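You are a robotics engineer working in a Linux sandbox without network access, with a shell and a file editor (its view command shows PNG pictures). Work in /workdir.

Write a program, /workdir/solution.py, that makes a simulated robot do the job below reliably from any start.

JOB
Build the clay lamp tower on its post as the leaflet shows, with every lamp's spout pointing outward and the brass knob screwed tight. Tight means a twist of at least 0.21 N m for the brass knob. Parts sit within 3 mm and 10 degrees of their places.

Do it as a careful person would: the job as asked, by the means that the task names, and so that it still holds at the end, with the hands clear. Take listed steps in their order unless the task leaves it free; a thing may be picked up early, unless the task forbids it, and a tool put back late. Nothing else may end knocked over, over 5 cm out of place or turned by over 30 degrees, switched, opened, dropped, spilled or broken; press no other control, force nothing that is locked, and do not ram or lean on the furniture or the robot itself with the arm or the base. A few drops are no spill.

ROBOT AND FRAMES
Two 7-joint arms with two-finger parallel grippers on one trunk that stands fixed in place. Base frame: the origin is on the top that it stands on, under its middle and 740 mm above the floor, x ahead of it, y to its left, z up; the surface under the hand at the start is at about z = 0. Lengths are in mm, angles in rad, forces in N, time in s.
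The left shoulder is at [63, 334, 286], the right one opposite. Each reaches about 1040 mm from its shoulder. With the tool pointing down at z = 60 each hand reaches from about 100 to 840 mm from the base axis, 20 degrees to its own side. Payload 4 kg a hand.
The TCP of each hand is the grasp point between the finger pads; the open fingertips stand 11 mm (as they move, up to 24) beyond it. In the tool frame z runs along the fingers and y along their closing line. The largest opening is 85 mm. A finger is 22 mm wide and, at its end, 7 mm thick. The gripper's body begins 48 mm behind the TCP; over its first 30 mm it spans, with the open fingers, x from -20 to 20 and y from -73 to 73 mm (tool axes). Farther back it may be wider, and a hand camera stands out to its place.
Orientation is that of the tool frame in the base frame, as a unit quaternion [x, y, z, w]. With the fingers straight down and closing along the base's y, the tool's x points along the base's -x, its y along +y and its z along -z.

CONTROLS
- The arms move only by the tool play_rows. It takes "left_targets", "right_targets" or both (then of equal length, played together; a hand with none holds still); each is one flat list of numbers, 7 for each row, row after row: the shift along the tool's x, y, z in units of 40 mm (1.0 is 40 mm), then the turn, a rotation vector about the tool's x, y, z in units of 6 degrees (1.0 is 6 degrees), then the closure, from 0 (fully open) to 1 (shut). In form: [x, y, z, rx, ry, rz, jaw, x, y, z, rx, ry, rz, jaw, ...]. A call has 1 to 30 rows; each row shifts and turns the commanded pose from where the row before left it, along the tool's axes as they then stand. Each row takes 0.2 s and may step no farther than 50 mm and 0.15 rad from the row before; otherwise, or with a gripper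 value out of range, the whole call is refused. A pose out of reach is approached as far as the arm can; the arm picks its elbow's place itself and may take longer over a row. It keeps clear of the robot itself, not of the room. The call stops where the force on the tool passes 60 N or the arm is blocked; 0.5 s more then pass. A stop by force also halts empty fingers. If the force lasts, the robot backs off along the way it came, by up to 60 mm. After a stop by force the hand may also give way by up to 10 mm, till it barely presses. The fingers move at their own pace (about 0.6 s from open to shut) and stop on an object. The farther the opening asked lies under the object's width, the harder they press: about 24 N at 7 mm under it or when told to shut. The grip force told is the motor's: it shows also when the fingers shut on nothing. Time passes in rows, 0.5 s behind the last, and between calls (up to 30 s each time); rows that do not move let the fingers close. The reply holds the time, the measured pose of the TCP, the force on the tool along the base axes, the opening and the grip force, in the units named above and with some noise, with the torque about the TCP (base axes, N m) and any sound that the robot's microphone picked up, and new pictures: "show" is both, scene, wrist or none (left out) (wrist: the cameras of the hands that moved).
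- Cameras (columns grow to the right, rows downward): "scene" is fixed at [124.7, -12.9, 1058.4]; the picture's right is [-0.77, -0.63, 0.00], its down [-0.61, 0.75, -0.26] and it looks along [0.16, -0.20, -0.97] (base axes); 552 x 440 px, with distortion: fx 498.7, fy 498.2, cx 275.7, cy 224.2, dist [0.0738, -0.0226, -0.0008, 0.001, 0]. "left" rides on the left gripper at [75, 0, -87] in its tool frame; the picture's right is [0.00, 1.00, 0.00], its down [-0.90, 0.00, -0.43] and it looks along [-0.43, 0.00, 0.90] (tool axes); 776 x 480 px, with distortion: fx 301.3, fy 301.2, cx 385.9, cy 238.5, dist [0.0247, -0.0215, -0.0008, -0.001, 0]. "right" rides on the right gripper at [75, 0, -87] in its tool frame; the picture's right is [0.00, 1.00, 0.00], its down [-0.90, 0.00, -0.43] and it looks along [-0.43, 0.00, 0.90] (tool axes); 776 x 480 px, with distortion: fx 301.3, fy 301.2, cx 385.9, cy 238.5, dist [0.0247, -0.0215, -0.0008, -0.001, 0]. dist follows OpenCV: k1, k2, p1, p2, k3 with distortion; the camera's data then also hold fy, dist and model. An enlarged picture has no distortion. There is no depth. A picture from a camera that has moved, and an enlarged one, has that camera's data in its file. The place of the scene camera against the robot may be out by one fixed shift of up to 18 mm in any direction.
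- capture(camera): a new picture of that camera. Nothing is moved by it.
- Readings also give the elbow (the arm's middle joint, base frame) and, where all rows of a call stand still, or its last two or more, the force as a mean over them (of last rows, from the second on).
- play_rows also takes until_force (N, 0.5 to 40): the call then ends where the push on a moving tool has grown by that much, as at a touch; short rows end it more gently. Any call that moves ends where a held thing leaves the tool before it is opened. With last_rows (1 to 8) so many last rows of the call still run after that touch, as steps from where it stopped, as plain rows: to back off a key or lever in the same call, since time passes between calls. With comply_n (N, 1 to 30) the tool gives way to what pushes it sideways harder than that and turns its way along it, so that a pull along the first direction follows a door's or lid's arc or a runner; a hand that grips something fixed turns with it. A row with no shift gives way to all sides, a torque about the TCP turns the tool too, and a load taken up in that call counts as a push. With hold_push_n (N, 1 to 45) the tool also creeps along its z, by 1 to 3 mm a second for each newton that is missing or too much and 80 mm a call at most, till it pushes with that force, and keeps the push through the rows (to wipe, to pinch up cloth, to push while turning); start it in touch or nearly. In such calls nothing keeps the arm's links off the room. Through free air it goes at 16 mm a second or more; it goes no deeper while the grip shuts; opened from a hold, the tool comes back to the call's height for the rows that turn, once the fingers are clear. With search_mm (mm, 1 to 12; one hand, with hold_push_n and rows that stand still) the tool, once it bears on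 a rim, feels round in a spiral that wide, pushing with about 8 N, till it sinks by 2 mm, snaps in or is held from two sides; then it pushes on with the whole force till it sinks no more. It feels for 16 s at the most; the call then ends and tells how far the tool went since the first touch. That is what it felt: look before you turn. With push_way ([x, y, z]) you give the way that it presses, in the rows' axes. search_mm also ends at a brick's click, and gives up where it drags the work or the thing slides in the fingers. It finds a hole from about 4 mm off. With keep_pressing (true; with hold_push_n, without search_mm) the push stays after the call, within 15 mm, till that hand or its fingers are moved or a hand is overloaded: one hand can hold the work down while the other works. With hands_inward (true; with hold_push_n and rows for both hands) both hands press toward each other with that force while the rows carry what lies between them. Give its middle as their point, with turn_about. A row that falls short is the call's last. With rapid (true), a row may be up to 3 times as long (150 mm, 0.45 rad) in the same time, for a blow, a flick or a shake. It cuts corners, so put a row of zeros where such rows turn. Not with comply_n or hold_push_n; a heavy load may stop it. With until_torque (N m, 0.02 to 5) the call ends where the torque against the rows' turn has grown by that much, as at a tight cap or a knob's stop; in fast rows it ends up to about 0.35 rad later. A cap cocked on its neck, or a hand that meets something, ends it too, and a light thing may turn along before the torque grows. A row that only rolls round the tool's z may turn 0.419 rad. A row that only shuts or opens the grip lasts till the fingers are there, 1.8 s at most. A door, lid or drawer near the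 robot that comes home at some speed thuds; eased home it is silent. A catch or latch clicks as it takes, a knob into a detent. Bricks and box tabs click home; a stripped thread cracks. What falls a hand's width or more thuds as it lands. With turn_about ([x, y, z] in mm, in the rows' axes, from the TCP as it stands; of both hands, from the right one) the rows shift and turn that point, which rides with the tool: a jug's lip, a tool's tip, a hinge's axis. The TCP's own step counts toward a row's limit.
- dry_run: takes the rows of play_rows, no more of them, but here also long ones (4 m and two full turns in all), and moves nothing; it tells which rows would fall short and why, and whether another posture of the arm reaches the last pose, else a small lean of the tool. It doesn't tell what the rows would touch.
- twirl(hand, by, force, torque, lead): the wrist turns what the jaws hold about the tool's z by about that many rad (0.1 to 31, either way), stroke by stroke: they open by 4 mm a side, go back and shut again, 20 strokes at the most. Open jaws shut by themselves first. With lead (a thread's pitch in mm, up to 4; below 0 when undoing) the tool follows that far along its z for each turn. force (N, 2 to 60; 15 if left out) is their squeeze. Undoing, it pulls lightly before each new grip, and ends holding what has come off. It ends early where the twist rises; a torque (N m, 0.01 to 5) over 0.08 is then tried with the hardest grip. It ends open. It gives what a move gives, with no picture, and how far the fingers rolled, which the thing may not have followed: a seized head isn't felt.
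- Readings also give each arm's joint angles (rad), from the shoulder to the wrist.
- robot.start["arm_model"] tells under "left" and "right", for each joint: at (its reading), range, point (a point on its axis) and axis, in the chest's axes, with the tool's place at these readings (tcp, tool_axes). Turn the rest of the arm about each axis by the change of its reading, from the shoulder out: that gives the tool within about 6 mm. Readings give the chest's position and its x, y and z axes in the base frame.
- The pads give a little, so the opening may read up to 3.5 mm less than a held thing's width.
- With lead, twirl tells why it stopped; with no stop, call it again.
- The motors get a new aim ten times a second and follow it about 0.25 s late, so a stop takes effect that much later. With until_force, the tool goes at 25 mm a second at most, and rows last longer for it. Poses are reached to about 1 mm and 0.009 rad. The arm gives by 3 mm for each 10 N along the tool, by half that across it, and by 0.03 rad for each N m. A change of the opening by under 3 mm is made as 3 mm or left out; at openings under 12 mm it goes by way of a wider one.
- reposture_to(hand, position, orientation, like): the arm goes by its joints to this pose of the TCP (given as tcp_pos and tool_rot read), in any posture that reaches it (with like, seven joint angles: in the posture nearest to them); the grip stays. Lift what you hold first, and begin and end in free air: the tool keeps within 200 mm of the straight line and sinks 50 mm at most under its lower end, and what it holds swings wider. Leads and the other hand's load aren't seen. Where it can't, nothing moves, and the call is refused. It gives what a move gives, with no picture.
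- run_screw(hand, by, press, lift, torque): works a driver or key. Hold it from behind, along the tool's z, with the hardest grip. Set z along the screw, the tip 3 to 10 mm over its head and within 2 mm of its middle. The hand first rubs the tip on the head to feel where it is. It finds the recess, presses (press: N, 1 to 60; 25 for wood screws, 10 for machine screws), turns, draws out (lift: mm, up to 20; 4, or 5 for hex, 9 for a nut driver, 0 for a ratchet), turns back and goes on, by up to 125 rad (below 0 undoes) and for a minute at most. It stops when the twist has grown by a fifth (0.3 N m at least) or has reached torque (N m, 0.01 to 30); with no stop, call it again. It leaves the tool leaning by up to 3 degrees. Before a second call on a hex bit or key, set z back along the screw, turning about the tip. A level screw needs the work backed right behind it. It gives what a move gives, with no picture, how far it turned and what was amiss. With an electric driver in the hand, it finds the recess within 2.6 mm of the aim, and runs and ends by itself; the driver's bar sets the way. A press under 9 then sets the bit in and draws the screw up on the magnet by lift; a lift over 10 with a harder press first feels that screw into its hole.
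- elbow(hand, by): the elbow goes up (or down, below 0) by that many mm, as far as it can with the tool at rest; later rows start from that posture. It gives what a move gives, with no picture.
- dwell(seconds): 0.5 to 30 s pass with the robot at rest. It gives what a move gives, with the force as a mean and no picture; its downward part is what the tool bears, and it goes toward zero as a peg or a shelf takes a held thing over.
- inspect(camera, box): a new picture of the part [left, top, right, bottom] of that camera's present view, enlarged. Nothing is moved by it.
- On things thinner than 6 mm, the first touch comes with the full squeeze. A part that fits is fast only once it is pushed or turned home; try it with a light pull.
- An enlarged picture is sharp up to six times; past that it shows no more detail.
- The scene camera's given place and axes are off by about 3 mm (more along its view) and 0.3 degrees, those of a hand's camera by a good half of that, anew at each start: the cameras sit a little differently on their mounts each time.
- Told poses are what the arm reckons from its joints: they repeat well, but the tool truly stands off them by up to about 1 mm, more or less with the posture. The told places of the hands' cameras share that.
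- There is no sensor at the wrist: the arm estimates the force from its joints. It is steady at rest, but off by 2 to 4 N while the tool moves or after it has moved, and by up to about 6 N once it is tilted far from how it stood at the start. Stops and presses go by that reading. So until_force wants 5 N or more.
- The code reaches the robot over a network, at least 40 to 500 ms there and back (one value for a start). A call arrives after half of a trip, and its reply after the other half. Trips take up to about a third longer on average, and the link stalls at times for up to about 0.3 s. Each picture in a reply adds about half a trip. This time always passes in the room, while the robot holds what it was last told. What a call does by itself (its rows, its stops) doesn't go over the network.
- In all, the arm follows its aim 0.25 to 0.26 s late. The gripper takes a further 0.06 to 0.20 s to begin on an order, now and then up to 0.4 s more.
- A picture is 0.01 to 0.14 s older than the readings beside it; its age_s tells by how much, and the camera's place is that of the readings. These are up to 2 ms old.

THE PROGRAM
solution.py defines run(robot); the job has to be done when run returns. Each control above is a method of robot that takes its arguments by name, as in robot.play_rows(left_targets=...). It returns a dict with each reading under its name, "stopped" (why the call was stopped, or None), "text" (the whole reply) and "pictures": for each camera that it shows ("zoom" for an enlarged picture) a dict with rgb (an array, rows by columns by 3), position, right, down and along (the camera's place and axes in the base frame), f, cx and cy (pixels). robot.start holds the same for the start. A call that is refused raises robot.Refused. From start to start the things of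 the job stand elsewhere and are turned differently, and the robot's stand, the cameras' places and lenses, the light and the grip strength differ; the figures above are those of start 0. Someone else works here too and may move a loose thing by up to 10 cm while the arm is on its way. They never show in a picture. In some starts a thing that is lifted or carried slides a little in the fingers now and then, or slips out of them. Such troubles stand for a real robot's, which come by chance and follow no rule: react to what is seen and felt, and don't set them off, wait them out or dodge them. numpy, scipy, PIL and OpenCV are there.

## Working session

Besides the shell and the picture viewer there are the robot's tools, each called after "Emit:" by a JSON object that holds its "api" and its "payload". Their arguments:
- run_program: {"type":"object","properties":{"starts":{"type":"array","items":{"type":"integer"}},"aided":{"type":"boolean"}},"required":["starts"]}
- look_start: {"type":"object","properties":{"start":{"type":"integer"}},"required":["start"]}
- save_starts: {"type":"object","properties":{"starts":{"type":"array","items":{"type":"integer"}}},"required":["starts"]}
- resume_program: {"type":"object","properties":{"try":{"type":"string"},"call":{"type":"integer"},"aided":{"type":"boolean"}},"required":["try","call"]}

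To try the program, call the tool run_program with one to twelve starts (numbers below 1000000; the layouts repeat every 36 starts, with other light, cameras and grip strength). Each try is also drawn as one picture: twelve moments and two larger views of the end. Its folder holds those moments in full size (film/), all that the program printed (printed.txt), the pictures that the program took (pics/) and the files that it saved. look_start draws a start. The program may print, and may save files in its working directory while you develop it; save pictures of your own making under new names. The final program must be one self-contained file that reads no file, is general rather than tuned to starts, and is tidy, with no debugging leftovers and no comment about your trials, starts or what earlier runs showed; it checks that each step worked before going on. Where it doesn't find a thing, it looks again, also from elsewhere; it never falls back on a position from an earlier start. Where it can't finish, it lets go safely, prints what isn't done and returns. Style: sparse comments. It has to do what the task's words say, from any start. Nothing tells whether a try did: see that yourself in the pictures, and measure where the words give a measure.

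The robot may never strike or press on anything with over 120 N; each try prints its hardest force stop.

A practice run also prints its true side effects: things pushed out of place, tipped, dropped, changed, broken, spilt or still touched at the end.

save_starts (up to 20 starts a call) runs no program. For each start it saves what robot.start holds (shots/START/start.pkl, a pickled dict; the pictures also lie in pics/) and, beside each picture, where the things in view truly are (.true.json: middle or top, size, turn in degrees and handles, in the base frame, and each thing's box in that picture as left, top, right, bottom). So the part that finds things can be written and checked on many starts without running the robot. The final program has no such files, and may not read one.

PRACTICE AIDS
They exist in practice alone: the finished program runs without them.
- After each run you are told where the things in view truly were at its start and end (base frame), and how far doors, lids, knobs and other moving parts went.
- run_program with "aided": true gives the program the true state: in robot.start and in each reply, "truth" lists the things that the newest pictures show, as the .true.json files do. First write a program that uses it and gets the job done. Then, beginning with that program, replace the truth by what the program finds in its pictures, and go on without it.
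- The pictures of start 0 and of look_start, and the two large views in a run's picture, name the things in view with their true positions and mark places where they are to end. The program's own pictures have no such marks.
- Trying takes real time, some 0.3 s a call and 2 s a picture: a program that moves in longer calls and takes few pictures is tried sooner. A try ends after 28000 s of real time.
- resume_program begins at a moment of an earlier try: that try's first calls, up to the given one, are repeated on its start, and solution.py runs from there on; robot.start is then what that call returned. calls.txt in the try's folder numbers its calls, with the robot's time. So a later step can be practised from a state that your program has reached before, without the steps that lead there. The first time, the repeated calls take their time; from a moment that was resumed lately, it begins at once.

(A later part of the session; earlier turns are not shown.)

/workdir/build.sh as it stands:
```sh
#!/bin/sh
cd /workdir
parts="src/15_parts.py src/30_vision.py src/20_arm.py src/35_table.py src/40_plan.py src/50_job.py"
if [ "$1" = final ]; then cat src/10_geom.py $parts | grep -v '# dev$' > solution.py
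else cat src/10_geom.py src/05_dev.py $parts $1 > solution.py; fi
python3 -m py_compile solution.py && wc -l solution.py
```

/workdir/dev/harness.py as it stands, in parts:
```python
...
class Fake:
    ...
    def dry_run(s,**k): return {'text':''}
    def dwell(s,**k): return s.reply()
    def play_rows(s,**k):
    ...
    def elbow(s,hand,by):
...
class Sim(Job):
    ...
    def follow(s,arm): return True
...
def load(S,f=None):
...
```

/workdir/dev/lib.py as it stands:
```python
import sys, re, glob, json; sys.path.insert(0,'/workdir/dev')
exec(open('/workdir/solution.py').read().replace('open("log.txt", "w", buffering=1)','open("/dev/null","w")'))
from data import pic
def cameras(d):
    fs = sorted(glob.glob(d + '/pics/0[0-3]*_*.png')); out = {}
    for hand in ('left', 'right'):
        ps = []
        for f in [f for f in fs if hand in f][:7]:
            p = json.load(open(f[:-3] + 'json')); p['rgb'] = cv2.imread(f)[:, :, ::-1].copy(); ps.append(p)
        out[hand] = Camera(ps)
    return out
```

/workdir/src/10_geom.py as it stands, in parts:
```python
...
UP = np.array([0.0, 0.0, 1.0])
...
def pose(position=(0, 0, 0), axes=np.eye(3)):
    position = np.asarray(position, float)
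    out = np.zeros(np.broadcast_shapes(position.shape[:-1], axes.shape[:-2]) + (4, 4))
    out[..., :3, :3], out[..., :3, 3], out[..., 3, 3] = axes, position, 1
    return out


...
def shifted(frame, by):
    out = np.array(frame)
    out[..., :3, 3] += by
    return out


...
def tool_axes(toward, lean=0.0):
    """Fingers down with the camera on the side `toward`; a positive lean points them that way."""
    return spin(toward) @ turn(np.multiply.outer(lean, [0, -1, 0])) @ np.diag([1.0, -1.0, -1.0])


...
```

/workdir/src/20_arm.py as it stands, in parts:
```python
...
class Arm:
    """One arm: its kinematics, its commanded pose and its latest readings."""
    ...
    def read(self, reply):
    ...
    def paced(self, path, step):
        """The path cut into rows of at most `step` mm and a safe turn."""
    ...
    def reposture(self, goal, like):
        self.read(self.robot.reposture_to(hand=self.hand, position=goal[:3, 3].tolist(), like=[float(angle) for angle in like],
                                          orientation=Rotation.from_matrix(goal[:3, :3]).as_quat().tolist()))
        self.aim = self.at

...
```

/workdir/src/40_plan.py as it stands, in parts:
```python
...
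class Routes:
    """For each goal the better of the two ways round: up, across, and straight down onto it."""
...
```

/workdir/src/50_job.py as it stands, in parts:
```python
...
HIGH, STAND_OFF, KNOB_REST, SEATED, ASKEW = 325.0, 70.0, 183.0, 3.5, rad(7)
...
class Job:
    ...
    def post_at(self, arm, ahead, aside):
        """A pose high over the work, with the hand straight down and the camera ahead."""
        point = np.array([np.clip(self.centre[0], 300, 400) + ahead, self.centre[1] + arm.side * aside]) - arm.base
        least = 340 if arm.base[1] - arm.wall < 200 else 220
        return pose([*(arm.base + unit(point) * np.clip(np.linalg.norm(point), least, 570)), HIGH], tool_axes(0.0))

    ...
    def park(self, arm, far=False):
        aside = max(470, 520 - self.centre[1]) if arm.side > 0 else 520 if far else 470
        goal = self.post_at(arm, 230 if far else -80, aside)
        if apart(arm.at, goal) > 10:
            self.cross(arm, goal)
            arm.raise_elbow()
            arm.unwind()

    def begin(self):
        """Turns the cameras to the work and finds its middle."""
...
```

```bash
cd /workdir && n=$(grep -n "TROUBLE" runs/021_start51/log.txt | head -1 | cut -d: -f1); sed -n "$((n-22)),$((n+28))p" runs/021_start51/log.txt | cut -c1-220
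```

```text
  747    look yellow lamp [-50.   0.   0.]
  747    verify d[ 0.3  0.5 -0.3] r[ 0.2 -0.2  1.6] yellow lamp m0.11 n32 err [ 1.4 -0.6  0.2] tilt 0/0 dyaw 0.5 #615
  747 DONE yellow lamp real 1141 rss 496
  754    look yellow lamp [0. 0. 0.]
  756    look yellow lamp [150.   0.   0.]
  756    examine yellow lamp m0.18 n64 err [ 0.8  0.7 -0.5] tilt 0/0 dyaw -0.3 #625
  756 plan yellow lamp right cost 2.4 direct tilt 0 lean -18 az -150 z 33 | world slant 18 toward 10
  764    confirm d[-0.   0.7  0. ] r[-0.  0. -0.] yellow lamp m0.29 n32 err [ 0.9 -0.  -0.5] tilt 0/0 dyaw -0.3 #630
  769    confirm d[0.  0.6 0. ] r[-0.   0.  -0.1] yellow lamp m0.18 n27 err [ 0.9  0.1 -0.5] tilt 0/0 dyaw -0.2 #633
  771    gripped 47.3 22.8 [0.4 0.3 0.6] [-1.4 -0.1  0.8]
  779    look narrow tier [50.  0. 50.]
  779    tower d[-0.3 -0.  -0.2] r-0.0 narrow tier m0.50 n92 err [ 0.6 -0.8 -0.2] tilt 0/0 dyaw -0.2 #642
  781    follow 0.75 n900 d[-0.5  0.4  0.6] r[ 0.1 -0.1 -0.1] err [ 1.6 -0.2  0.4] tilt 0/0 dyaw -0.4 #645
  785    over the mouth [ 0.2 -0.4 13.3] [ 0.1 -0.1 -0.1] [-0.4 -1.5 -0.1]
  788    lowered [ 0.4  0.6 -0.1] [-0.5 -0.1  0. ] [-0.4 -0.9  0.8] 47.3
  794    look yellow lamp [-50.   0.   0.]
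  794    verify d[-0.3  0.4 -0.6] r[-0.1 -0.4 -0.4] yellow lamp m0.19 n32 err [ 0.6  0.  -0.2] tilt 0/0 dyaw 0.5 #657
  794 DONE yellow lamp real 1209 rss 496
  801    look brass knob [0. 0. 0.]
  803    look brass knob [ 100. -100.    0.]
  803    examine brass knob m0.41 n92 err [1.  0.1 0.4] tilt 89/90 dyaw 0.0 #667
  807    stopped: the arm was blocked (upper arm on something outside); the co [ 405.5 -312.8  327.1] [ 0.7 -0.9  1.1] 85.2
  807 TROUBLE the right arm did not get where it was sent
  814    reposture right [ 1.8 -0.1  1.6  1.8  0.2  1.3 -0.7] [ 405.6 -312.6  327. ] [ 395.7 -384.5  325. ] [inf]
  834    unwind left [-0.3 -0.   0.7  1.8  0.   1.3  1. ]
  836       -> [-0.9 -0.   0.1  1.8  0.   1.3  1. ] [219.6 585.  324.9]
  849    whole tower [-0.7  1.3 -0.8] 1.0647647383824883
  849    still there? red lamp m0.91 n89 d[-2.8  1.  -1.6] r[-0.   0.7  0.5]
  849    still there? red lamp m1.11 n37 d[-1.3  1.6 -0.5] r[ -0.   -0.3 -18.6]
  849    still there? red lamp m0.74 n105 d[ 1.2 -0.5 -0.9] r[-0.1 -0.3 -2.1]
  849    still there? red lamp m0.71 n113 d[-1.8  0.6 -0.7] r[ 0.7 -0.2 -0.2]
  849    still there? yellow lamp m0.69 n103 d[ 1.1  0.7 -1.8] r[-0.4 -1.1  0.5]
  849    still there? yellow lamp m0.73 n98 d[-0.5  0.3 -1.9] r[ 0.7  1.  -2. ]
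  849    still there? yellow lamp m0.59 n112 d[-0.5  0.9 -0.7] r[-0.6  0.2  0.9]
  849    still there? yellow lamp m0.69 n83 d[ 0.3  0.1 -1.3] r[-0.2 -1.   0.2]
  849    cand red lamp [154.8 100.8  80.2] 0 2.32 150
  849 survey: 14 things; offsets [1.1 0.9 2.9] [-0.9 -1.3  3.1] real 1276
  849    off: brass knob [ 160.8 -275.9   21.8] err [-0.2 -0.9 -5.2] tilt 95/90 dyaw 0.0
  849 TROUBLE no red lamp was found
  867    unwind left [-0.4 -0.   0.6  1.8  0.   1.3  1. ]
  870       -> [-0.7 -0.   0.3  1.8  0.   1.3  1. ] [220.3 583.9 325.4]
  883    unwind right [ 0.2  0.1  0.4  1.7 -0.   1.3  0.2]
  885       -> [-0.1  0.1  0.   1.7 -0.   1.3  0.2] [ 396.2 -384.4  325.5]
  885    whole tower [-0.3  0.2 -0.6] 1.2082968065676098
  885    still there? red lamp m1.06 n89 d[-2.2  1.  -0.7] r[-0.1  0.3 -0.8]
  885    still there? red lamp m0.86 n96 d[ 1.7 -0.3 -1.1] r[ 0.3 -0.3 -2.8]
  885    still there? red lamp m0.84 n93 d[-1.4  0.6 -0.6] r[ 0.2 -0.4  2. ]
  885    still there? yellow lamp m0.85 n102 d[ 1.6  0.5 -1.8] r[-0.1 -1.4  1.1]
  885    still there? yellow lamp m0.86 n104 d[ 0.2  0.  -2. ] r[ 0.8  0.4 -1.4]
  885    still there? yellow lamp m0.72 n104 d[ 0.8  0.1 -1.3] r[-1.  -0.9 -0.7]
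  885    still there? yellow lamp m0.64 n93 d[ 0.2 -0.  -1.8] r[ 0.1 -0.8  1.2]
```

View /workdir/runs/021_start51/film.png

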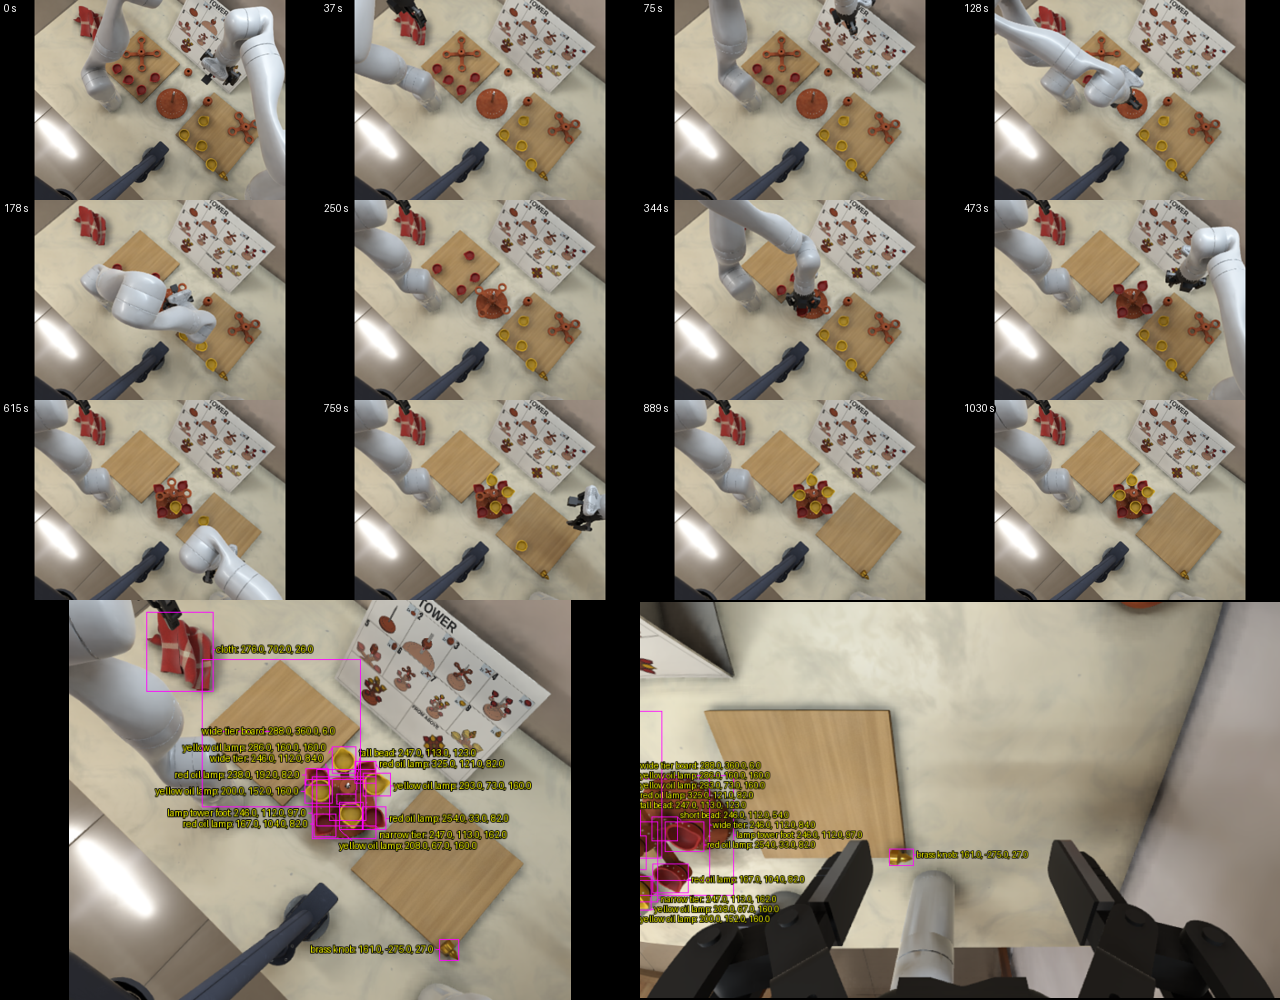

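```bash
cd /workdir && sed -n '660,676p' runs/021_start51/calls.txt | cut -c1-200; ls runs/021_start51/state_* | tail -3; ls runs/021_start51/pics | sed -n '1,12p'; ls runs/021_start51/pics | grep -E "^6[5-9]"; python3 - <<'EOF'
import pickle,glob,numpy as np
np.set_printoptions(precision=2,suppress=True)
for f in sorted(glob.glob('/workdir/runs/021_start51/state_*'))[-2:]:
    s=pickle.load(open(f,'rb')); print(f,s['wall'],s['centre'],s['joints'],[a[:3,3] for a in s['at']])
EOF
grep -rh -i "rack" shots/*/pics/*.true.json | head; grep -l -i "rack" shots/*/pics/*.true.json | head -30; grep -i "blocked" runs/0*/log.txt | cut -c1-200 | head
```

```text
660 799.2 s play_rows
661 799.3 s capture
662 799.6 s dry_run
663 800.7 s play_rows
664 800.9 s inspect
665 801.2 s dry_run
666 802.9 s play_rows
667 803.0 s inspect
668 803.8 s dry_run
669 804.0 s dry_run
670 804.2 s dry_run
671 807.2 s play_rows
672 808.4 s dwell
673 809.6 s dwell
674 811.2 s elbow
675 812.2 s elbow
676 813.1 s elbow
runs/021_start51/state_0583.pkl
runs/021_start51/state_0625.pkl
runs/021_start51/state_0667.pkl
000_left.json
000_left.png
000_right.json
000_right.png
000_scene.json
000_scene.png
002_left.json
002_left.png
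006_left.json
006_left.png
007_right.json
007_right.png
652_zoom.json
652_zoom.png
655_zoom.json
655_zoom.png
664_right.json
664_right.png
667_zoom.json
667_zoom.png
671_right.json
671_right.png
674_zoom.json
674_zoom.png
677_zoom.json
677_zoom.png
683_zoom.json
683_zoom.png
686_zoom.json
686_zoom.png
692_right.json
692_right.png
695_zoom.json
695_zoom.png
698_zoom.json
698_zoom.png
/workdir/runs/021_start51/state_0625.pkl -508.0 [250. 114.] [array([-0.89, -0.02,  0.13,  1.82, -0.  ,  1.34,  1.02]), array([ 0.4 ,  0.18,  0.17,  1.86, -0.34,  1.22,  1.99])] [array([219. , 583.8, 325.9]), array([ 359.6, -159.5,  263.9])]
/workdir/runs/021_start51/state_0667.pkl -508.0 [250. 114.] [array([-0.89, -0.02,  0.13,  1.82, -0.  ,  1.34,  1.02]), array([ 1.39,  0.01,  0.57,  2.05,  0.2 ,  1.31, -2.46])] [array([219. , 583.8, 325.9]), array([ 252.6, -208.7,  262. ])]
runs/011_start22/log.txt:  408    stopped: the arm was blocked (upper arm on something outside); the co [ 281.9 -235.4  323.9] [1.1 1.  0.7] 85.3
runs/011_start22/log.txt:  411    stopped: the arm was blocked (upper arm on something outside); the co [ 309.  -264.1  325.1] [ 1.4 -1.4  0.5] 85.3
runs/011_start5/log.txt:   23    stopped: the arm was blocked (upper arm on something outside); the co [ 265.4 -170.5  319.7] [-1.4  0.  -2. ] 85.2
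runs/011_start5/log.txt:   26    stopped: the arm was blocked (upper arm on something outside); the co [ 260.9 -174.9  317.4] [0.2 1.3 0.3] 85.2
runs/011_start5/log.txt:   30    stopped: the arm was blocked (upper arm on something outside); the co [ 257.3 -177.9  313.5] [1.3 2.1 0.1] 85.2
runs/011_start5/log.txt:   34    stopped: the arm was blocked (upper arm on something outside); the co [ 254.7 -180.6  311.8] [ 0.7  1.9 -0.2] 85.2
runs/011_start5/log.txt:   37    stopped: the arm was blocked (upper arm on something outside); the co [ 252.3 -182.8  309.7] [ 0.5  1.3 -0.5] 85.2
runs/021_start51/log.txt:  807    stopped: the arm was blocked (upper arm on something outside); the co [ 405.5 -312.8  327.1] [ 0.7 -0.9  1.1] 85.2
```

```bash
cd /workdir && export OMP_NUM_THREADS=1 && cat > /tmp/t3.py <<'EOF'
exec(open('/workdir/dev/harness.py').read())
np.set_printoptions(precision=2)
job=load(15,'runs/021_start51/state_0667.pkl'); arm=job.arms[1]
goal=job.post_at(arm,-80,470); print(goal[:3,3], arm.wall)
routes=Routes(arm,arm.joints,shifted(arm.at,UP*(HIGH-arm.at[2,3])),goal[None]); print(routes.cost)
ang,pl,miss=arm.follow(arm.joints,routes.paths)
for p,a,q in zip(routes.paths[0],ang[0],pl[0]): print(p[:3,3].round(),a,q[3].round())
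rows=arm.paced(routes.paths[0,:18],40); print(len(rows))
ang,pl,miss=arm.follow(arm.joints,rows[None])
for p,a,q in zip(rows,ang[0],pl[0]): print(p[:3,3].round(),a,q[3].round())
EOF
python3 /tmp/t3.py; ls runs/021_start51 | grep -v "^o_" | head -40; ls shots/15 shots/51 2>/dev/null
```

```text
[ 395.82 -384.5   325.  ] -508.0
[0.3]
[ 253. -209.  325.] [ 1.41 -0.06  0.56  1.9   0.22  1.53 -2.46] [  63. -353.  706.]
[ 275. -213.  325.] [ 1.39 -0.06  0.59  1.89  0.24  1.49 -2.32] [  63. -351.  706.]
[ 296. -217.  325.] [ 1.37 -0.05  0.63  1.88  0.25  1.45 -2.17] [  63. -349.  706.]
[ 315. -222.  325.] [ 1.35 -0.04  0.67  1.87  0.25  1.41 -2.02] [  64. -346.  706.]
[ 332. -227.  325.] [ 1.32 -0.04  0.71  1.86  0.25  1.38 -1.87] [  64. -343.  706.]
[ 348. -233.  325.] [ 1.3  -0.03  0.75  1.85  0.24  1.34 -1.71] [  65. -341.  706.]
[ 362. -239.  325.] [ 1.27 -0.02  0.79  1.84  0.22  1.32 -1.55] [  66. -338.  707.]
[ 374. -247.  325.] [ 1.24 -0.02  0.83  1.83  0.19  1.29 -1.39] [  67. -334.  707.]
[ 384. -255.  325.] [ 1.22 -0.01  0.86  1.82  0.16  1.27 -1.23] [  68. -331.  707.]
[ 392. -265.  325.] [ 1.18  0.    0.9   1.81  0.12  1.26 -1.06] [  70. -328.  707.]
[ 399. -275.  325.] [ 1.15  0.01  0.93  1.8   0.09  1.26 -0.89] [  72. -324.  706.]
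[ 403. -287.  325.] [ 1.11  0.02  0.96  1.79  0.05  1.26 -0.72] [  74. -320.  706.]
[ 406. -300.  325.] [ 1.07  0.04  0.99  1.78  0.02  1.26 -0.54] [  77. -316.  706.]
[ 407. -314.  325.] [ 1.03  0.05  1.02  1.78 -0.02  1.28 -0.37] [  81. -312.  706.]
[ 406. -330.  325.] [ 0.98  0.06  1.04  1.77 -0.04  1.29 -0.2 ] [  85. -309.  705.]
[ 404. -347.  325.] [ 0.92  0.08  1.06  1.76 -0.07  1.31 -0.03] [  90. -305.  705.]
[ 401. -365.  325.] [ 0.87  0.09  1.08  1.75 -0.08  1.33  0.13] [  95. -303.  704.]
[ 396. -384.  325.] [ 0.81  0.1   1.09  1.74 -0.09  1.35  0.3 ] [ 101. -300.  704.]
[ 396. -384.  325.] [ 0.81  0.1   1.09  1.74 -0.09  1.35  0.3 ] [ 101. -300.  704.]
[ 396. -384.  325.] [ 0.81  0.1   1.09  1.74 -0.09  1.35  0.3 ] [ 101. -300.  704.]
[ 396. -384.  325.] [ 0.81  0.1   1.09  1.74 -0.09  1.35  0.3 ] [ 101. -300.  704.]
[ 396. -384.  325.] [ 0.81  0.1   1.09  1.74 -0.09  1.35  0.3 ] [ 101. -300.  704.]
13
[ 253. -209.  302.] [ 1.4  -0.04  0.56  1.96  0.22  1.45 -2.46] [  64. -344.  706.]
[ 267. -211.  325.] [ 1.39 -0.06  0.58  1.89  0.23  1.51 -2.37] [  63. -352.  706.]
[ 298. -218.  325.] [ 1.36 -0.05  0.63  1.88  0.25  1.45 -2.15] [  63. -348.  706.]
[ 325. -225.  325.] [ 1.33 -0.04  0.69  1.86  0.25  1.39 -1.93] [  64. -345.  706.]
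[ 349. -233.  325.] [ 1.29 -0.03  0.75  1.85  0.23  1.34 -1.7 ] [  65. -340.  706.]
[ 369. -244.  325.] [ 1.25 -0.02  0.81  1.83  0.2   1.3  -1.46] [  66. -336.  707.]
[ 384. -256.  325.] [ 1.21 -0.01  0.86  1.82  0.16  1.27 -1.21] [  68. -331.  707.]
[ 396. -271.  325.] [ 1.16  0.01  0.91  1.81  0.11  1.26 -0.96] [  71. -326.  706.]
[ 403. -288.  325.] [ 1.11  0.02  0.96  1.79  0.05  1.26 -0.71] [  74. -320.  706.]
[ 406. -308.  325.] [ 1.05  0.04  1.01  1.78 -0.    1.27 -0.45] [  79. -314.  706.]
[ 406. -330.  325.] [ 0.98  0.06  1.04  1.77 -0.04  1.29 -0.2 ] [  85. -308.  705.]
[ 402. -356.  325.] [ 0.9   0.08  1.07  1.76 -0.08  1.32  0.05] [  92. -304.  705.]
[ 396. -384.  325.] [ 0.81  0.11  1.09  1.74 -0.1   1.35  0.3 ] [ 101. -300.  704.]
calls.txt
film
film.png
log.txt
pics
printed.txt
solution.py
state_0054.pkl
state_0106.pkl
state_0153.pkl
state_0194.pkl
state_0236.pkl
state_0282.pkl
state_0327.pkl
state_0369.pkl
state_0418.pkl
state_0464.pkl
state_0506.pkl
state_0541.pkl
state_0583.pkl
state_0625.pkl
state_0667.pkl
track.pkl
shots/15:
pics
start.pkl
```

```bash
cd /workdir && ls dev my | head -80; grep -l "resume\|state_" dev/*.py
```

```text
dev:
around.py
col.py
data.py
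diag.py
e1.py
e2.py
e3.py
e4.py
errs.py
harness.py
kin_test.py
lib.py
mc.py
mkstate.py
mkstate8.py
mon.sh
ov.py
resurvey.py
rim.py
slide.py
tips.py
tips2.py
viz.py
vt1.py
vt2.py
vt3.py
vt4.py
vt5.py
vt6.py
whole.py
xlib.py

my:
a.png
b.png
m0.png
m1.png
m2.png
mc_1_10.pkl
mc_1_109.pkl
mc_1_115.pkl
mc_1_124.pkl
mc_1_125.pkl
mc_1_162.pkl
mc_1_172.pkl
mc_1_198.pkl
mc_1_54.pkl
sol_018.py
src_011
state_0.pkl
state_14.pkl
state_15.pkl
state_16.pkl
state_22.pkl
state_24.pkl
state_28.pkl
state_3.pkl
state_31.pkl
state_33.pkl
state_34.pkl
state_35.pkl
state_5.pkl
state_8.pkl
states
dev/mkstate.py
dev/mkstate8.py
dev/resurvey.py
```

```bash
cd /workdir && export OMP_NUM_THREADS=1 && cat > /tmp/probe.py <<'EOF'


def run(robot):
    np.set_printoptions(precision=2)
    print([k for k in robot.start])
    r = robot.dwell(seconds=0.5)
    if "arm_model" not in robot.start or "pictures" not in robot.start or "right" not in robot.start["pictures"]:
        st = pickle.load(open("/workdir/shots/15/start.pkl", "rb"))
        class R: start = st
        arm = Arm(R, "right"); arm.robot = robot
    else: arm = Arm(robot, "right")
    arm.read(r); arm.aim = arm.at; arm.wall = -508
    print(arm.joints, arm.at[:3, 3], r["right_elbow"])
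    goal = pose([395.82, -384.5, 325], tool_axes(0.0))
    routes = Routes(arm, arm.joints, shifted(arm.at, UP * (HIGH - arm.at[2, 3])), goal[None])
    rows = arm.paced(routes.paths[0, :18], 40)
    print(robot.dry_run(right_targets=arm.rows(rows).ravel().tolist())["text"])
    for i in range(0, len(rows), 2):
        part = rows[i:i + 2]
        r = arm.read(robot.play_rows(right_targets=arm.rows(part).ravel().tolist())); arm.aim = part[-1]
        print(arm.at[:3, 3], arm.joints, r["right_elbow"], r["stopped"], r["time"])
        if r["stopped"]: break
EOF
./build.sh /tmp/probe.py
```

```text
1758 solution.py
```

Emit:
{"api": "resume_program", "payload": {"try": "021_start51", "call": 667, "aided": true}}

```text
start 51: the program ran to its end; ended at 813 s after 9 calls; force stops 0; side effects: none; picture: runs/022_start51/film.png
truly, at the start (base frame, mm): lamp tower foot middle [247.0, 112.0, 97.0], turned -175.0 degrees; short bead middle [419.0, 160.0, 14.0], turned -31.0 degrees; wide tier middle [333.0, 395.0, 28.0], turned -45.0 degrees; red oil lamp middle [189.0, 259.0, 25.0], turned -75.0 degrees; red oil lamp middle [184.0, 341.0, 25.0], turned -110.0 degrees; red oil lamp middle [188.0, 420.0, 25.0], turned -60.0 degrees; red oil lamp middle [279.0, 256.0, 25.0], turned -100.0 degrees; tall bead middle [362.0, -7.0, 35.0], turned -85.0 degrees; narrow tier middle [385.0, -207.0, 28.0], turned -164.0 degrees; yellow oil lamp middle [170.0, -32.0, 25.0], turned -32.0 degrees; yellow oil lamp middle [184.0, -118.0, 25.0], turned -110.0 degrees; yellow oil lamp middle [153.0, -202.0, 25.0], turned -36.0 degrees; yellow oil lamp middle [282.0, -53.0, 25.0], turned 82.0 degrees; brass knob middle [154.0, -274.0, 27.0], turned -96.0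 degrees; leaflet middle [576.0, 149.0, 133.0], turned -92.0 degrees; narrow tier board middle [288.0, -139.0, 6.0], turned -90.0 degrees
truly, at the end (base frame, mm): lamp tower foot middle [246.0, 112.0, 97.0], turned -175.0 degrees; short bead middle [246.0, 112.0, 54.0], turned -1.0 degrees; wide tier middle [246.0, 112.0, 84.0], turned -84.0 degrees; red oil lamp middle [254.0, 33.0, 82.0], turned 6.0 degrees; red oil lamp middle [325.0, 121.0, 82.0], turned 96.0 degrees; red oil lamp middle [167.0, 104.0, 82.0], turned -84.0 degrees; red oil lamp middle [238.0, 192.0, 82.0], turned -174.0 degrees; tall bead middle [247.0, 113.0, 123.0], turned -55.0 degrees; narrow tier middle [247.0, 113.0, 162.0], turned -85.0 degrees; yellow oil lamp middle [208.0, 67.0, 160.0], turned -40.0 degrees; yellow oil lamp middle [200.0, 152.0, 160.0], turned -131.0 degrees; yellow oil lamp middle [293.0, 73.0, 160.0], turned 49.0 degrees; yellow oil lamp middle [286.0, 160.0, 160.0], turned 141.0 degrees; brass knob middle [161.0, -275.0, 27.0], turned -8.0 degrees; cloth middle [276.0, 702.0, 26.0], its own corners [[273.0, 703.0, 1.0], [233.0, 795.0, 10.0], [225.0, 652.0, 16.0], [221.0, 599.0, 1.0]], 20% lying open; wide tier board middle [288.0, 360.0, 6.0], turned -90.0 degrees
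['stopped', 'text', 'time', 'left_tcp_pos', 'left_tool_rot', 'left_wrist_force', 'left_torque', 'left_opening', 'left_finger_force', 'left_joint angles', 'left_elbow', 'right_tcp_pos', 'right_tool_rot', 'right_wrist_force', 'right_torque', 'right_opening', 'right_finger_force', 'right_joint angles', 'right_elbow', 'chest position', 'chest axes', '4.02 times; it has an f, cx and cy of its own', 'truth', 'pictures', 'arm_model']
[ 1.39  0.01  0.57  2.05  0.2   1.31 -2.46] [ 252.5 -208.4  262.2] [68.1, -323.9, 707.2]
every row is in reach
[ 266.8 -211.5  324.5] [ 1.37 -0.06  0.56  1.89  0.24  1.5  -2.38] [62.0, -353.2, 706.1] None 805.5
[ 325.7 -225.6  324.4] [ 1.45 -0.05  0.81  1.86  0.26  1.39 -1.94] [65.0, -346.0, 706.0] None 806.7
[ 368.6 -245.   324.9] [ 1.37 -0.04  0.91  1.84  0.21  1.29 -1.48] [66.1, -341.9, 707.0] None 808.0
[ 395.6 -271.7  324.6] [ 1.27  0.    1.02  1.81  0.11  1.25 -0.97] [70.2, -327.0, 706.9] None 809.2
[ 405.8 -308.5  324.5] [ 1.14  0.04  1.1   1.79  0.    1.26 -0.46] [76.9, -313.0, 705.9] None 810.4
[ 401.9 -357.9  324.7] [ 0.84  0.07  1.01  1.76 -0.07  1.32  0.04] [91.0, -307.9, 704.9] None 811.6
[ 394.3 -385.6  324.4] [ 0.6   0.08  0.85  1.75 -0.06  1.34  0.26] [94.9, -315.1, 705.0] None 812.5
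```

```bash
cd /workdir && export OMP_NUM_THREADS=1 && cat > /tmp/probe.py <<'EOF'


def run(robot):
    print(robot.start["text"])
    for _ in range(2):
        r = robot.dwell(seconds=0.5); print(r["right_joint angles"], r["right_elbow"], r["right_tcp_pos"], r["right_tool_rot"])
    for _ in range(3):
        r = robot.elbow(hand="right", by=200); print(r["right_joint angles"], r["right_elbow"], r["right_tcp_pos"])
EOF
./build.sh /tmp/probe.py
```

```text
1744 solution.py
```

Emit:
{"api": "resume_program", "payload": {"try": "021_start51", "call": 671, "aided": true}}

```text
start 51: the program ran to its end; ended at 813 s after 5 calls; force stops 0; side effects: pressed on leaflet rack with the arm or base; picture: runs/023_start51/film.png
truly, at the start (base frame, mm): lamp tower foot middle [247.0, 112.0, 97.0], turned -175.0 degrees; short bead middle [419.0, 160.0, 14.0], turned -31.0 degrees; wide tier middle [333.0, 395.0, 28.0], turned -45.0 degrees; red oil lamp middle [189.0, 259.0, 25.0], turned -75.0 degrees; red oil lamp middle [184.0, 341.0, 25.0], turned -110.0 degrees; red oil lamp middle [188.0, 420.0, 25.0], turned -60.0 degrees; red oil lamp middle [279.0, 256.0, 25.0], turned -100.0 degrees; tall bead middle [362.0, -7.0, 35.0], turned -85.0 degrees; narrow tier middle [385.0, -207.0, 28.0], turned -164.0 degrees; yellow oil lamp middle [170.0, -32.0, 25.0], turned -32.0 degrees; yellow oil lamp middle [184.0, -118.0, 25.0], turned -110.0 degrees; yellow oil lamp middle [153.0, -202.0, 25.0], turned -36.0 degrees; yellow oil lamp middle [282.0, -53.0, 25.0], turned 82.0 degrees; brass knob middle [154.0, -274.0, 27.0], turned -96.0 degrees; leaflet middle [576.0, 149.0, 133.0], turned -92.0 degrees; narrow tier board middle [288.0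, -139.0, 6.0], turned -90.0 degrees
truly, at the end (base frame, mm): lamp tower foot middle [246.0, 112.0, 97.0], turned -175.0 degrees; short bead middle [246.0, 112.0, 54.0], turned -1.0 degrees; wide tier middle [246.0, 112.0, 84.0], turned -84.0 degrees; red oil lamp middle [254.0, 33.0, 82.0], turned 6.0 degrees; red oil lamp middle [325.0, 121.0, 82.0], turned 96.0 degrees; red oil lamp middle [167.0, 104.0, 82.0], turned -84.0 degrees; red oil lamp middle [238.0, 192.0, 82.0], turned -174.0 degrees; tall bead middle [247.0, 113.0, 123.0], turned -55.0 degrees; narrow tier middle [247.0, 113.0, 162.0], turned -85.0 degrees; yellow oil lamp middle [208.0, 67.0, 160.0], turned -40.0 degrees; yellow oil lamp middle [200.0, 152.0, 160.0], turned -131.0 degrees; yellow oil lamp middle [293.0, 73.0, 160.0], turned 49.0 degrees; yellow oil lamp middle [286.0, 160.0, 160.0], turned 141.0 degrees; brass knob middle [161.0, -275.0, 27.0], turned -8.0 degrees; cloth middle [276.0, 702.0, 26.0], its own corners [[273.0, 703.0, 1.0], [233.0, 795.0, 10.0], [225.0, 652.0, 16.0], [221.0, 599.0, 1.0]], 20% lying open; narrow tier board middle [288.0, -139.0, 6.0], turned -90.0 degrees
time: 807.2
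left_tcp_pos: [219.5, 583.1, 325.9]
left_tool_rot: [1.0, 0.0, 0.004, 0.0]
left_wrist_force: [-0.6, -0.6, -0.3]
left_torque: [0.13, -0.01, -0.14]
left_opening: 84.8
left_finger_force: 0.1
left_joint angles: [-0.883, -0.023, 0.133, 1.822, -0.002, 1.339, 1.016]
left_elbow: [49.8, 326.0, 707.0]
right_tcp_pos: [405.5, -313.0, 326.7]
right_tool_rot: [0.981, -0.191, 0.042, 0.016]
right_wrist_force: [0.7, -0.9, 1.1]
right_torque: [0.2, 0.25, 0.16]
right_opening: 85.2
right_finger_force: 0.0
right_joint angles: [1.922, -0.387, 1.424, 1.785, 0.469, 1.389, -0.965]
right_elbow: [122.8, -471.0, 677.9]
right joints allow a turn about the tool's z of: [2.443, -4.712]
the right upper arm leant on something, up to 169 N
chest position: [0.1, -0.3, 285.8]
chest axes: [[1.0, -0.0002, 0.0], [0.0002, 1.0, 0.0], [0.0, 0.0, 1.0]]
hardest press of base, trunk or arm so far: 167 N
stops so far: 1
stopped in row 12 (right hand): the arm was blocked (upper arm on something outside); the commanded pose is now the measured one
[1.92, -0.387, 1.424, 1.785, 0.469, 1.389, -0.965] [121.9, -470.1, 677.9] [405.6, -312.7, 326.6] [0.98, -0.192, 0.042, 0.016]
[1.92, -0.387, 1.424, 1.785, 0.469, 1.389, -0.965] [123.0, -470.2, 678.1] [405.6, -312.7, 326.6] [0.98, -0.192, 0.042, 0.016]
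[1.833, -0.145, 1.618, 1.787, 0.218, 1.288, -0.651] [86.1, -380.1, 703.1] [405.6, -312.8, 326.7]
[1.833, -0.147, 1.616, 1.787, 0.218, 1.288, -0.653] [86.1, -380.1, 703.1] [405.6, -312.8, 326.6]
[1.833, -0.147, 1.616, 1.787, 0.218, 1.288, -0.653] [86.1, -380.1, 703.1] [405.6, -312.8, 326.6]
```

```bash
cd /workdir && export OMP_NUM_THREADS=1 && python3 - <<'EOF'
import pickle
s=pickle.load(open('/workdir/runs/021_start51/state_0667.pkl','rb'))
open('/tmp/probe.py','w').write('''

def run(robot):
    np.set_printoptions(precision=2)
    job = Job(robot); arm = job.arms[1]
    job.begin(); job.park(job.arms[0])
    at, q0 = np.array(%r), np.array(%r)
    goal = pose([395.82, -384.5, 325], tool_axes(0.0))
    def reset():
        arm.reposture(at, q0); arm.reposture(at, q0)
        routes = Routes(arm, arm.joints, shifted(arm.at, UP * (HIGH - arm.at[2, 3])), goal[None])
        return routes.paths[0, :18]
    for k, step in [(14, 40), (13, 40), (12, 40), (11, 40), (10, 40), (9, 40), (8, 40), (7, 40), (6, 40), (5, 40), (4, 40), (3, 40), (2, 40), (30, 12)]:
        rows = arm.paced(reset(), step); rows = np.concatenate([rows, rows[-1:]])[:k]; q = arm.joints; t = robot.dwell(seconds=0.5)["time"]
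        ang, pl, _ = arm.follow(arm.joints, rows[None])
        r = arm.read(robot.play_rows(right_targets=arm.rows(rows).ravel().tolist()))
        print(k, q[:3], arm.joints, np.round(r["right_elbow"]), "pred", ang[0, -1, :3], pl[0, -1, 3].round(), r["stopped"], round(r["time"] - t, 1))
''' % (s['at'][1].tolist(), s['joints'][1].tolist()))
EOF
./build.sh /tmp/probe.py
```

```text
1753 solution.py
```

Emit:
{"api": "run_program", "payload": {"starts": [34], "aided": true}}

```text
start 34: the program ran to its end; ended at 185 s after 70 calls; force stops 0; side effects: none; picture: runs/024_start34/film.png
truly, at the start (base frame, mm): lamp tower foot middle [385.0, -247.0, 97.0], turned -171.0 degrees; short bead middle [438.0, -95.0, 26.0], turned -90.0 degrees; wide tier middle [383.0, 45.0, 28.0], turned -45.0 degrees; red oil lamp middle [184.0, -111.0, 14.0], turned -17.0 degrees; red oil lamp middle [234.0, -9.0, 25.0], turned -110.0 degrees; red oil lamp middle [198.0, 106.0, 25.0], turned -109.0 degrees; red oil lamp middle [329.0, -94.0, 25.0], turned -100.0 degrees; tall bead middle [438.0, -385.0, 35.0], turned -90.0 degrees; narrow tier middle [408.0, -510.0, 28.0], turned -163.0 degrees; yellow oil lamp middle [239.0, -391.0, 25.0], turned -75.0 degrees; yellow oil lamp middle [271.0, -494.0, 25.0], turned 173.0 degrees; yellow oil lamp middle [199.0, -560.0, 25.0], turned -163.0 degrees; yellow oil lamp middle [329.0, -384.0, 25.0], turned -100.0 degrees; brass knob middle [292.0, -665.0, 15.0], turned 141.0 degrees; leaflet middle [619.0, -183.0, 133.0], turned -92.0 degrees; narrow tier board middle [338.0, -490.0, 6.0], turned -90.0 degrees
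truly, at the end (base frame, mm): lamp tower foot middle [385.0, -247.0, 97.0], turned -171.0 degrees; short bead middle [438.0, -95.0, 26.0], turned -90.0 degrees; wide tier middle [383.0, 45.0, 28.0], turned -45.0 degrees; red oil lamp middle [184.0, -111.0, 14.0], turned -17.0 degrees; red oil lamp middle [234.0, -9.0, 25.0], turned -110.0 degrees; red oil lamp middle [198.0, 106.0, 25.0], turned -109.0 degrees; red oil lamp middle [329.0, -94.0, 25.0], turned -100.0 degrees; tall bead middle [438.0, -385.0, 35.0], turned -90.0 degrees; narrow tier middle [408.0, -510.0, 28.0], turned -163.0 degrees; yellow oil lamp middle [239.0, -391.0, 25.0], turned -75.0 degrees; yellow oil lamp middle [271.0, -494.0, 25.0], turned 173.0 degrees; yellow oil lamp middle [199.0, -560.0, 25.0], turned -163.0 degrees; yellow oil lamp middle [329.0, -384.0, 25.0], turned -100.0 degrees; brass knob middle [292.0, -665.0, 15.0], turned 141.0 degrees; narrow tier board middle [338.0, -490.0, 6.0], turned -90.0 degrees; cloth middle [326.0, 352.0, 26.0], its own corners [[322.0, 353.0, 1.0], [283.0, 445.0, 10.0], [275.0, 303.0, 16.0], [270.0, 249.0, 1.0]], 20% lying open
14 [1.05 0.02 0.23] [ 0.23  0.07  0.43  1.74 -0.04  1.34  0.21] [  92. -329.  705.] pred [0.5  0.08 0.73] [  97. -318.  705.] None 4.0
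13 [1.03 0.02 0.21] [ 0.21  0.07  0.41  1.73 -0.03  1.35  0.2 ] [  93. -329.  705.] pred [0.49 0.08 0.72] [  97. -318.  705.] None 3.7
12 [0.99 0.02 0.17] [ 0.28  0.07  0.39  1.74 -0.03  1.32 -0.01] [  90. -327.  706.] pred [0.52 0.06 0.64] [  90. -321.  705.] None 3.5
11 [1.04 0.01 0.22] [ 0.57  0.05  0.6   1.76 -0.02  1.29 -0.24] [  83. -323.  706.] pred [0.62 0.05 0.66] [  85. -321.  706.] None 3.2
10 [1.02 0.02 0.2 ] [ 0.61  0.03  0.54  1.78  0.02  1.26 -0.49] [  78. -325.  706.] pred [0.66 0.04 0.59] [  80. -323.  706.] None 3.2
9 [1.   0.02 0.17] [ 0.64  0.03  0.48  1.78  0.05  1.26 -0.72] [  77. -325.  706.] pred [0.69 0.03 0.53] [  75. -326.  706.] None 2.8
8 [0.98 0.02 0.16] [ 0.68  0.01  0.42  1.79  0.11  1.26 -0.98] [  70. -329.  707.] pred [0.72 0.02 0.47] [  71. -329.  706.] None 2.5
7 [0.95 0.02 0.13] [ 0.71  0.01  0.36  1.8   0.15  1.27 -1.22] [  68. -330.  707.] pred [0.74 0.01 0.39] [  68. -331.  707.] None 2.4
6 [0.93 0.02 0.11] [ 0.73 -0.    0.29  1.82  0.19  1.3  -1.46] [  64. -334.  707.] pred [ 0.77 -0.    0.33] [  64. -334.  707.] None 2.2
5 [0.91 0.02 0.09] [ 0.76 -0.01  0.23  1.84  0.22  1.34 -1.68] [  61. -337.  707.] pred [ 0.78 -0.01  0.26] [  62. -336.  707.] None 1.9
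4 [0.89 0.02 0.07] [ 0.79 -0.02  0.17  1.85  0.23  1.39 -1.91] [  59. -339.  707.] pred [ 0.8  -0.02  0.19] [  60. -338.  706.] None 1.7
3 [0.88 0.02 0.05] [ 0.81 -0.02  0.11  1.86  0.23  1.45 -2.12] [  58. -340.  707.] pred [ 0.83 -0.03  0.12] [  57. -342.  706.] None 1.4
2 [0.86 0.02 0.04] [ 0.84 -0.03  0.05  1.87  0.21  1.5  -2.33] [  55. -344.  706.] pred [ 0.85 -0.03  0.06] [  55. -344.  706.] None 1.0
30 [0.85 0.02 0.02] [ 0.25  0.07  0.46  1.73 -0.04  1.34  0.21] [  94. -327.  705.] pred [0.3  0.08 0.51] [  95. -326.  705.] None 6.7
```

```bash
cd /workdir && export OMP_NUM_THREADS=1 && python3 - <<'EOF'
import pickle
s=pickle.load(open('/workdir/runs/021_start51/state_0667.pkl','rb'))
open('/tmp/probe.py','w').write('''

def run(robot):
    np.set_printoptions(precision=2)
    job = Job(robot); arm = job.arms[1]
    job.begin(); job.park(job.arms[0])
    at, q0 = np.array(%r), np.array(%r)
    goal = pose([395.82, -384.5, 325], tool_axes(0.0))
    def reset(j3):
        extra = 0.3
        for _ in range(5):
            arm.reposture(at, q0 + (j3 - 0.57 + extra) * np.array([1, 0, 1, 0, 0, 0, 0]))
            extra += j3 - arm.joints[2]
            if abs(j3 - arm.joints[2]) < 0.04: break
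        routes = Routes(arm, arm.joints, shifted(arm.at, UP * (HIGH - arm.at[2, 3])), goal[None])
        return routes.paths[0, :18]
    for k, step, j3 in [(14, 40, j) for j in (0.4, 0.57, 0.7, 0.9, 1.2)] + [(k, 40, 0.6) for k in (12, 10, 9, 8, 7, 6, 5, 4)] + [(30, 12, 0.6), (30, 12, 0.9)]:
        rows = arm.paced(reset(j3), step); rows = np.concatenate([rows, rows[-1:]])[:k]; q = arm.joints; t = robot.dwell(seconds=0.5)["time"]
        ang, pl, _ = arm.follow(arm.joints, rows[None])
        r = arm.read(robot.play_rows(right_targets=arm.rows(rows).ravel().tolist()))
        print(k, q[:3], arm.joints, np.round(r["right_elbow"]), "pred", ang[0, -1, :3], pl[0, -1, 3].round(), r["stopped"], round(r["time"] - t, 1))
''' % (s['at'][1].tolist(), s['joints'][1].tolist()))
EOF
./build.sh /tmp/probe.py
```

```text
1757 solution.py
```

Emit:
{"api": "run_program", "payload": {"starts": [34], "aided": true}}

```text
start 34: the program ran to its end; ended at 347 s after 119 calls; force stops 0; side effects: none; picture: runs/025_start34/film.png
truly, at the start (base frame, mm): lamp tower foot middle [385.0, -247.0, 97.0], turned -171.0 degrees; short bead middle [438.0, -95.0, 26.0], turned -90.0 degrees; wide tier middle [383.0, 45.0, 28.0], turned -45.0 degrees; red oil lamp middle [184.0, -111.0, 14.0], turned -17.0 degrees; red oil lamp middle [234.0, -9.0, 25.0], turned -110.0 degrees; red oil lamp middle [198.0, 106.0, 25.0], turned -109.0 degrees; red oil lamp middle [329.0, -94.0, 25.0], turned -100.0 degrees; tall bead middle [438.0, -385.0, 35.0], turned -90.0 degrees; narrow tier middle [408.0, -510.0, 28.0], turned -163.0 degrees; yellow oil lamp middle [239.0, -391.0, 25.0], turned -75.0 degrees; yellow oil lamp middle [271.0, -494.0, 25.0], turned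 173.0 degrees; yellow oil lamp middle [199.0, -560.0, 25.0], turned -163.0 degrees; yellow oil lamp middle [329.0, -384.0, 25.0], turned -100.0 degrees; brass knob middle [292.0, -665.0, 15.0], turned 141.0 degrees; leaflet middle [619.0, -183.0, 133.0], turned -92.0 degrees; narrow tier board middle [338.0, -490.0, 6.0], turned -90.0 degrees
truly, at the end (base frame, mm): lamp tower foot middle [385.0, -247.0, 97.0], turned -171.0 degrees; short bead middle [438.0, -95.0, 26.0], turned -90.0 degrees; wide tier middle [383.0, 45.0, 28.0], turned -45.0 degrees; red oil lamp middle [184.0, -111.0, 14.0], turned -17.0 degrees; red oil lamp middle [234.0, -9.0, 25.0], turned -110.0 degrees; red oil lamp middle [198.0, 106.0, 25.0], turned -109.0 degrees; red oil lamp middle [329.0, -94.0, 25.0], turned -100.0 degrees; tall bead middle [438.0, -385.0, 35.0], turned -90.0 degrees; narrow tier middle [408.0, -510.0, 28.0], turned -163.0 degrees; yellow oil lamp middle [239.0, -391.0, 25.0], turned -75.0 degrees; yellow oil lamp middle [271.0, -494.0, 25.0], turned 173.0 degrees; yellow oil lamp middle [199.0, -560.0, 25.0], turned -163.0 degrees; yellow oil lamp middle [329.0, -384.0, 25.0], turned -100.0 degrees; brass knob middle [292.0, -665.0, 15.0], turned 141.0 degrees; narrow tier board middle [338.0, -490.0, 6.0], turned -90.0 degrees; cloth middle [326.0, 352.0, 26.0], its own corners [[322.0, 353.0, 1.0], [283.0, 445.0, 10.0], [275.0, 303.0, 16.0], [270.0, 249.0, 1.0]], 20% lying open
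14 [1.05 0.02 0.23] [ 0.21  0.08  0.41  1.73 -0.03  1.35  0.21] [  95. -329.  705.] pred [0.5  0.08 0.73] [  97. -318.  705.] None 3.9
14 [2.35 0.11 1.68] [ 2.11 -0.09  2.26  1.74  0.07  1.34  0.14] [  91. -350.  705.] pred [ 2.38 -0.08  2.57] [  93. -338.  706.] None 3.6
14 [-0.28  0.14 -1.21] [-1.24  0.35 -1.41  1.69  0.34  1.41 -0.23] [  95. -464.  684.] pred [-1.12  0.22 -1.16] [  89. -412.  698.] None 3.5
14 [ 2.33 -0.03  1.51] [ 2.1  -1.02  0.98  1.74  0.87  1.96 -1.01] [ 247. -633.  511.] pred [ 2.23 -1.16  0.83] [ 302. -628.  459.] None 3.7
14 [ 2.15 -0.02  1.35] [ 2.03 -0.93  1.07  1.74  0.82  1.85 -0.91] [ 217. -625.  542.] pred [ 2.11 -1.03  0.97] [ 253. -633.  506.] None 3.5
12 [ 2.26 -0.03  1.45] [ 2.11 -0.93  1.05  1.75  0.84  1.84 -1.14] [ 239. -614.  540.] pred [ 2.23 -1.07  0.92] [ 290. -615.  493.] None 3.2
10 [ 2.34 -0.06  1.5 ] [ 2.19 -0.84  1.1   1.78  0.82  1.75 -1.49] [ 246. -577.  572.] pred [ 2.25 -0.9   1.06] [ 271. -579.  551.] None 2.8
9 [ 2.29 -0.04  1.46] [ 2.2  -0.73  1.18  1.79  0.77  1.66 -1.61] [ 230. -548.  603.] pred [ 2.29 -0.86  1.08] [ 275. -561.  564.] None 2.6
8 [1.09 0.02 0.27] [ 0.79  0.02  0.54  1.79  0.1   1.26 -0.96] [  72. -327.  706.] pred [0.84 0.01 0.58] [  71. -327.  706.] None 2.5
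7 [ 1.75 -0.    0.94] [ 2.07 -0.3   1.41  1.83  0.46  1.38 -1.58] [ 127. -430.  689.] pred [ 1.74 -0.05  1.35] [  73. -345.  706.] None 2.1
6 [ 2.39 -0.05  1.55] [ 2.27 -0.52  1.26  1.84  0.65  1.57 -2.06] [ 198. -480.  654.] pred [ 2.26 -0.5   1.29] [ 192. -474.  659.] None 2.0
5 [ 2.32 -0.05  1.49] [ 2.28 -0.43  1.3   1.85  0.58  1.55 -2.18] [ 177. -452.  671.] pred [ 2.37 -0.56  1.23] [ 222. -474.  646.] None 1.8
4 [ 2.35 -0.04  1.52] [ 2.28 -0.36  1.29  1.87  0.52  1.55 -2.32] [ 161. -433.  681.] pred [ 2.4  -0.49  1.25] [ 210. -455.  659.] None 1.7
30 [ 2.39 -0.05  1.56] [ 1.99 -0.89  1.1   1.74  0.79  1.8  -0.86] [ 199. -620.  557.] pred [ 2.09 -1.    1.  ] [ 241. -632.  517.] None 6.7
30 [ 1.87 -0.    1.07] [ 1.89 -0.73  1.23  1.75  0.68  1.65 -0.7 ] [ 156. -587.  605.] pred [ 1.89 -0.71  1.25] [ 154. -583.  609.] None 6.6
```

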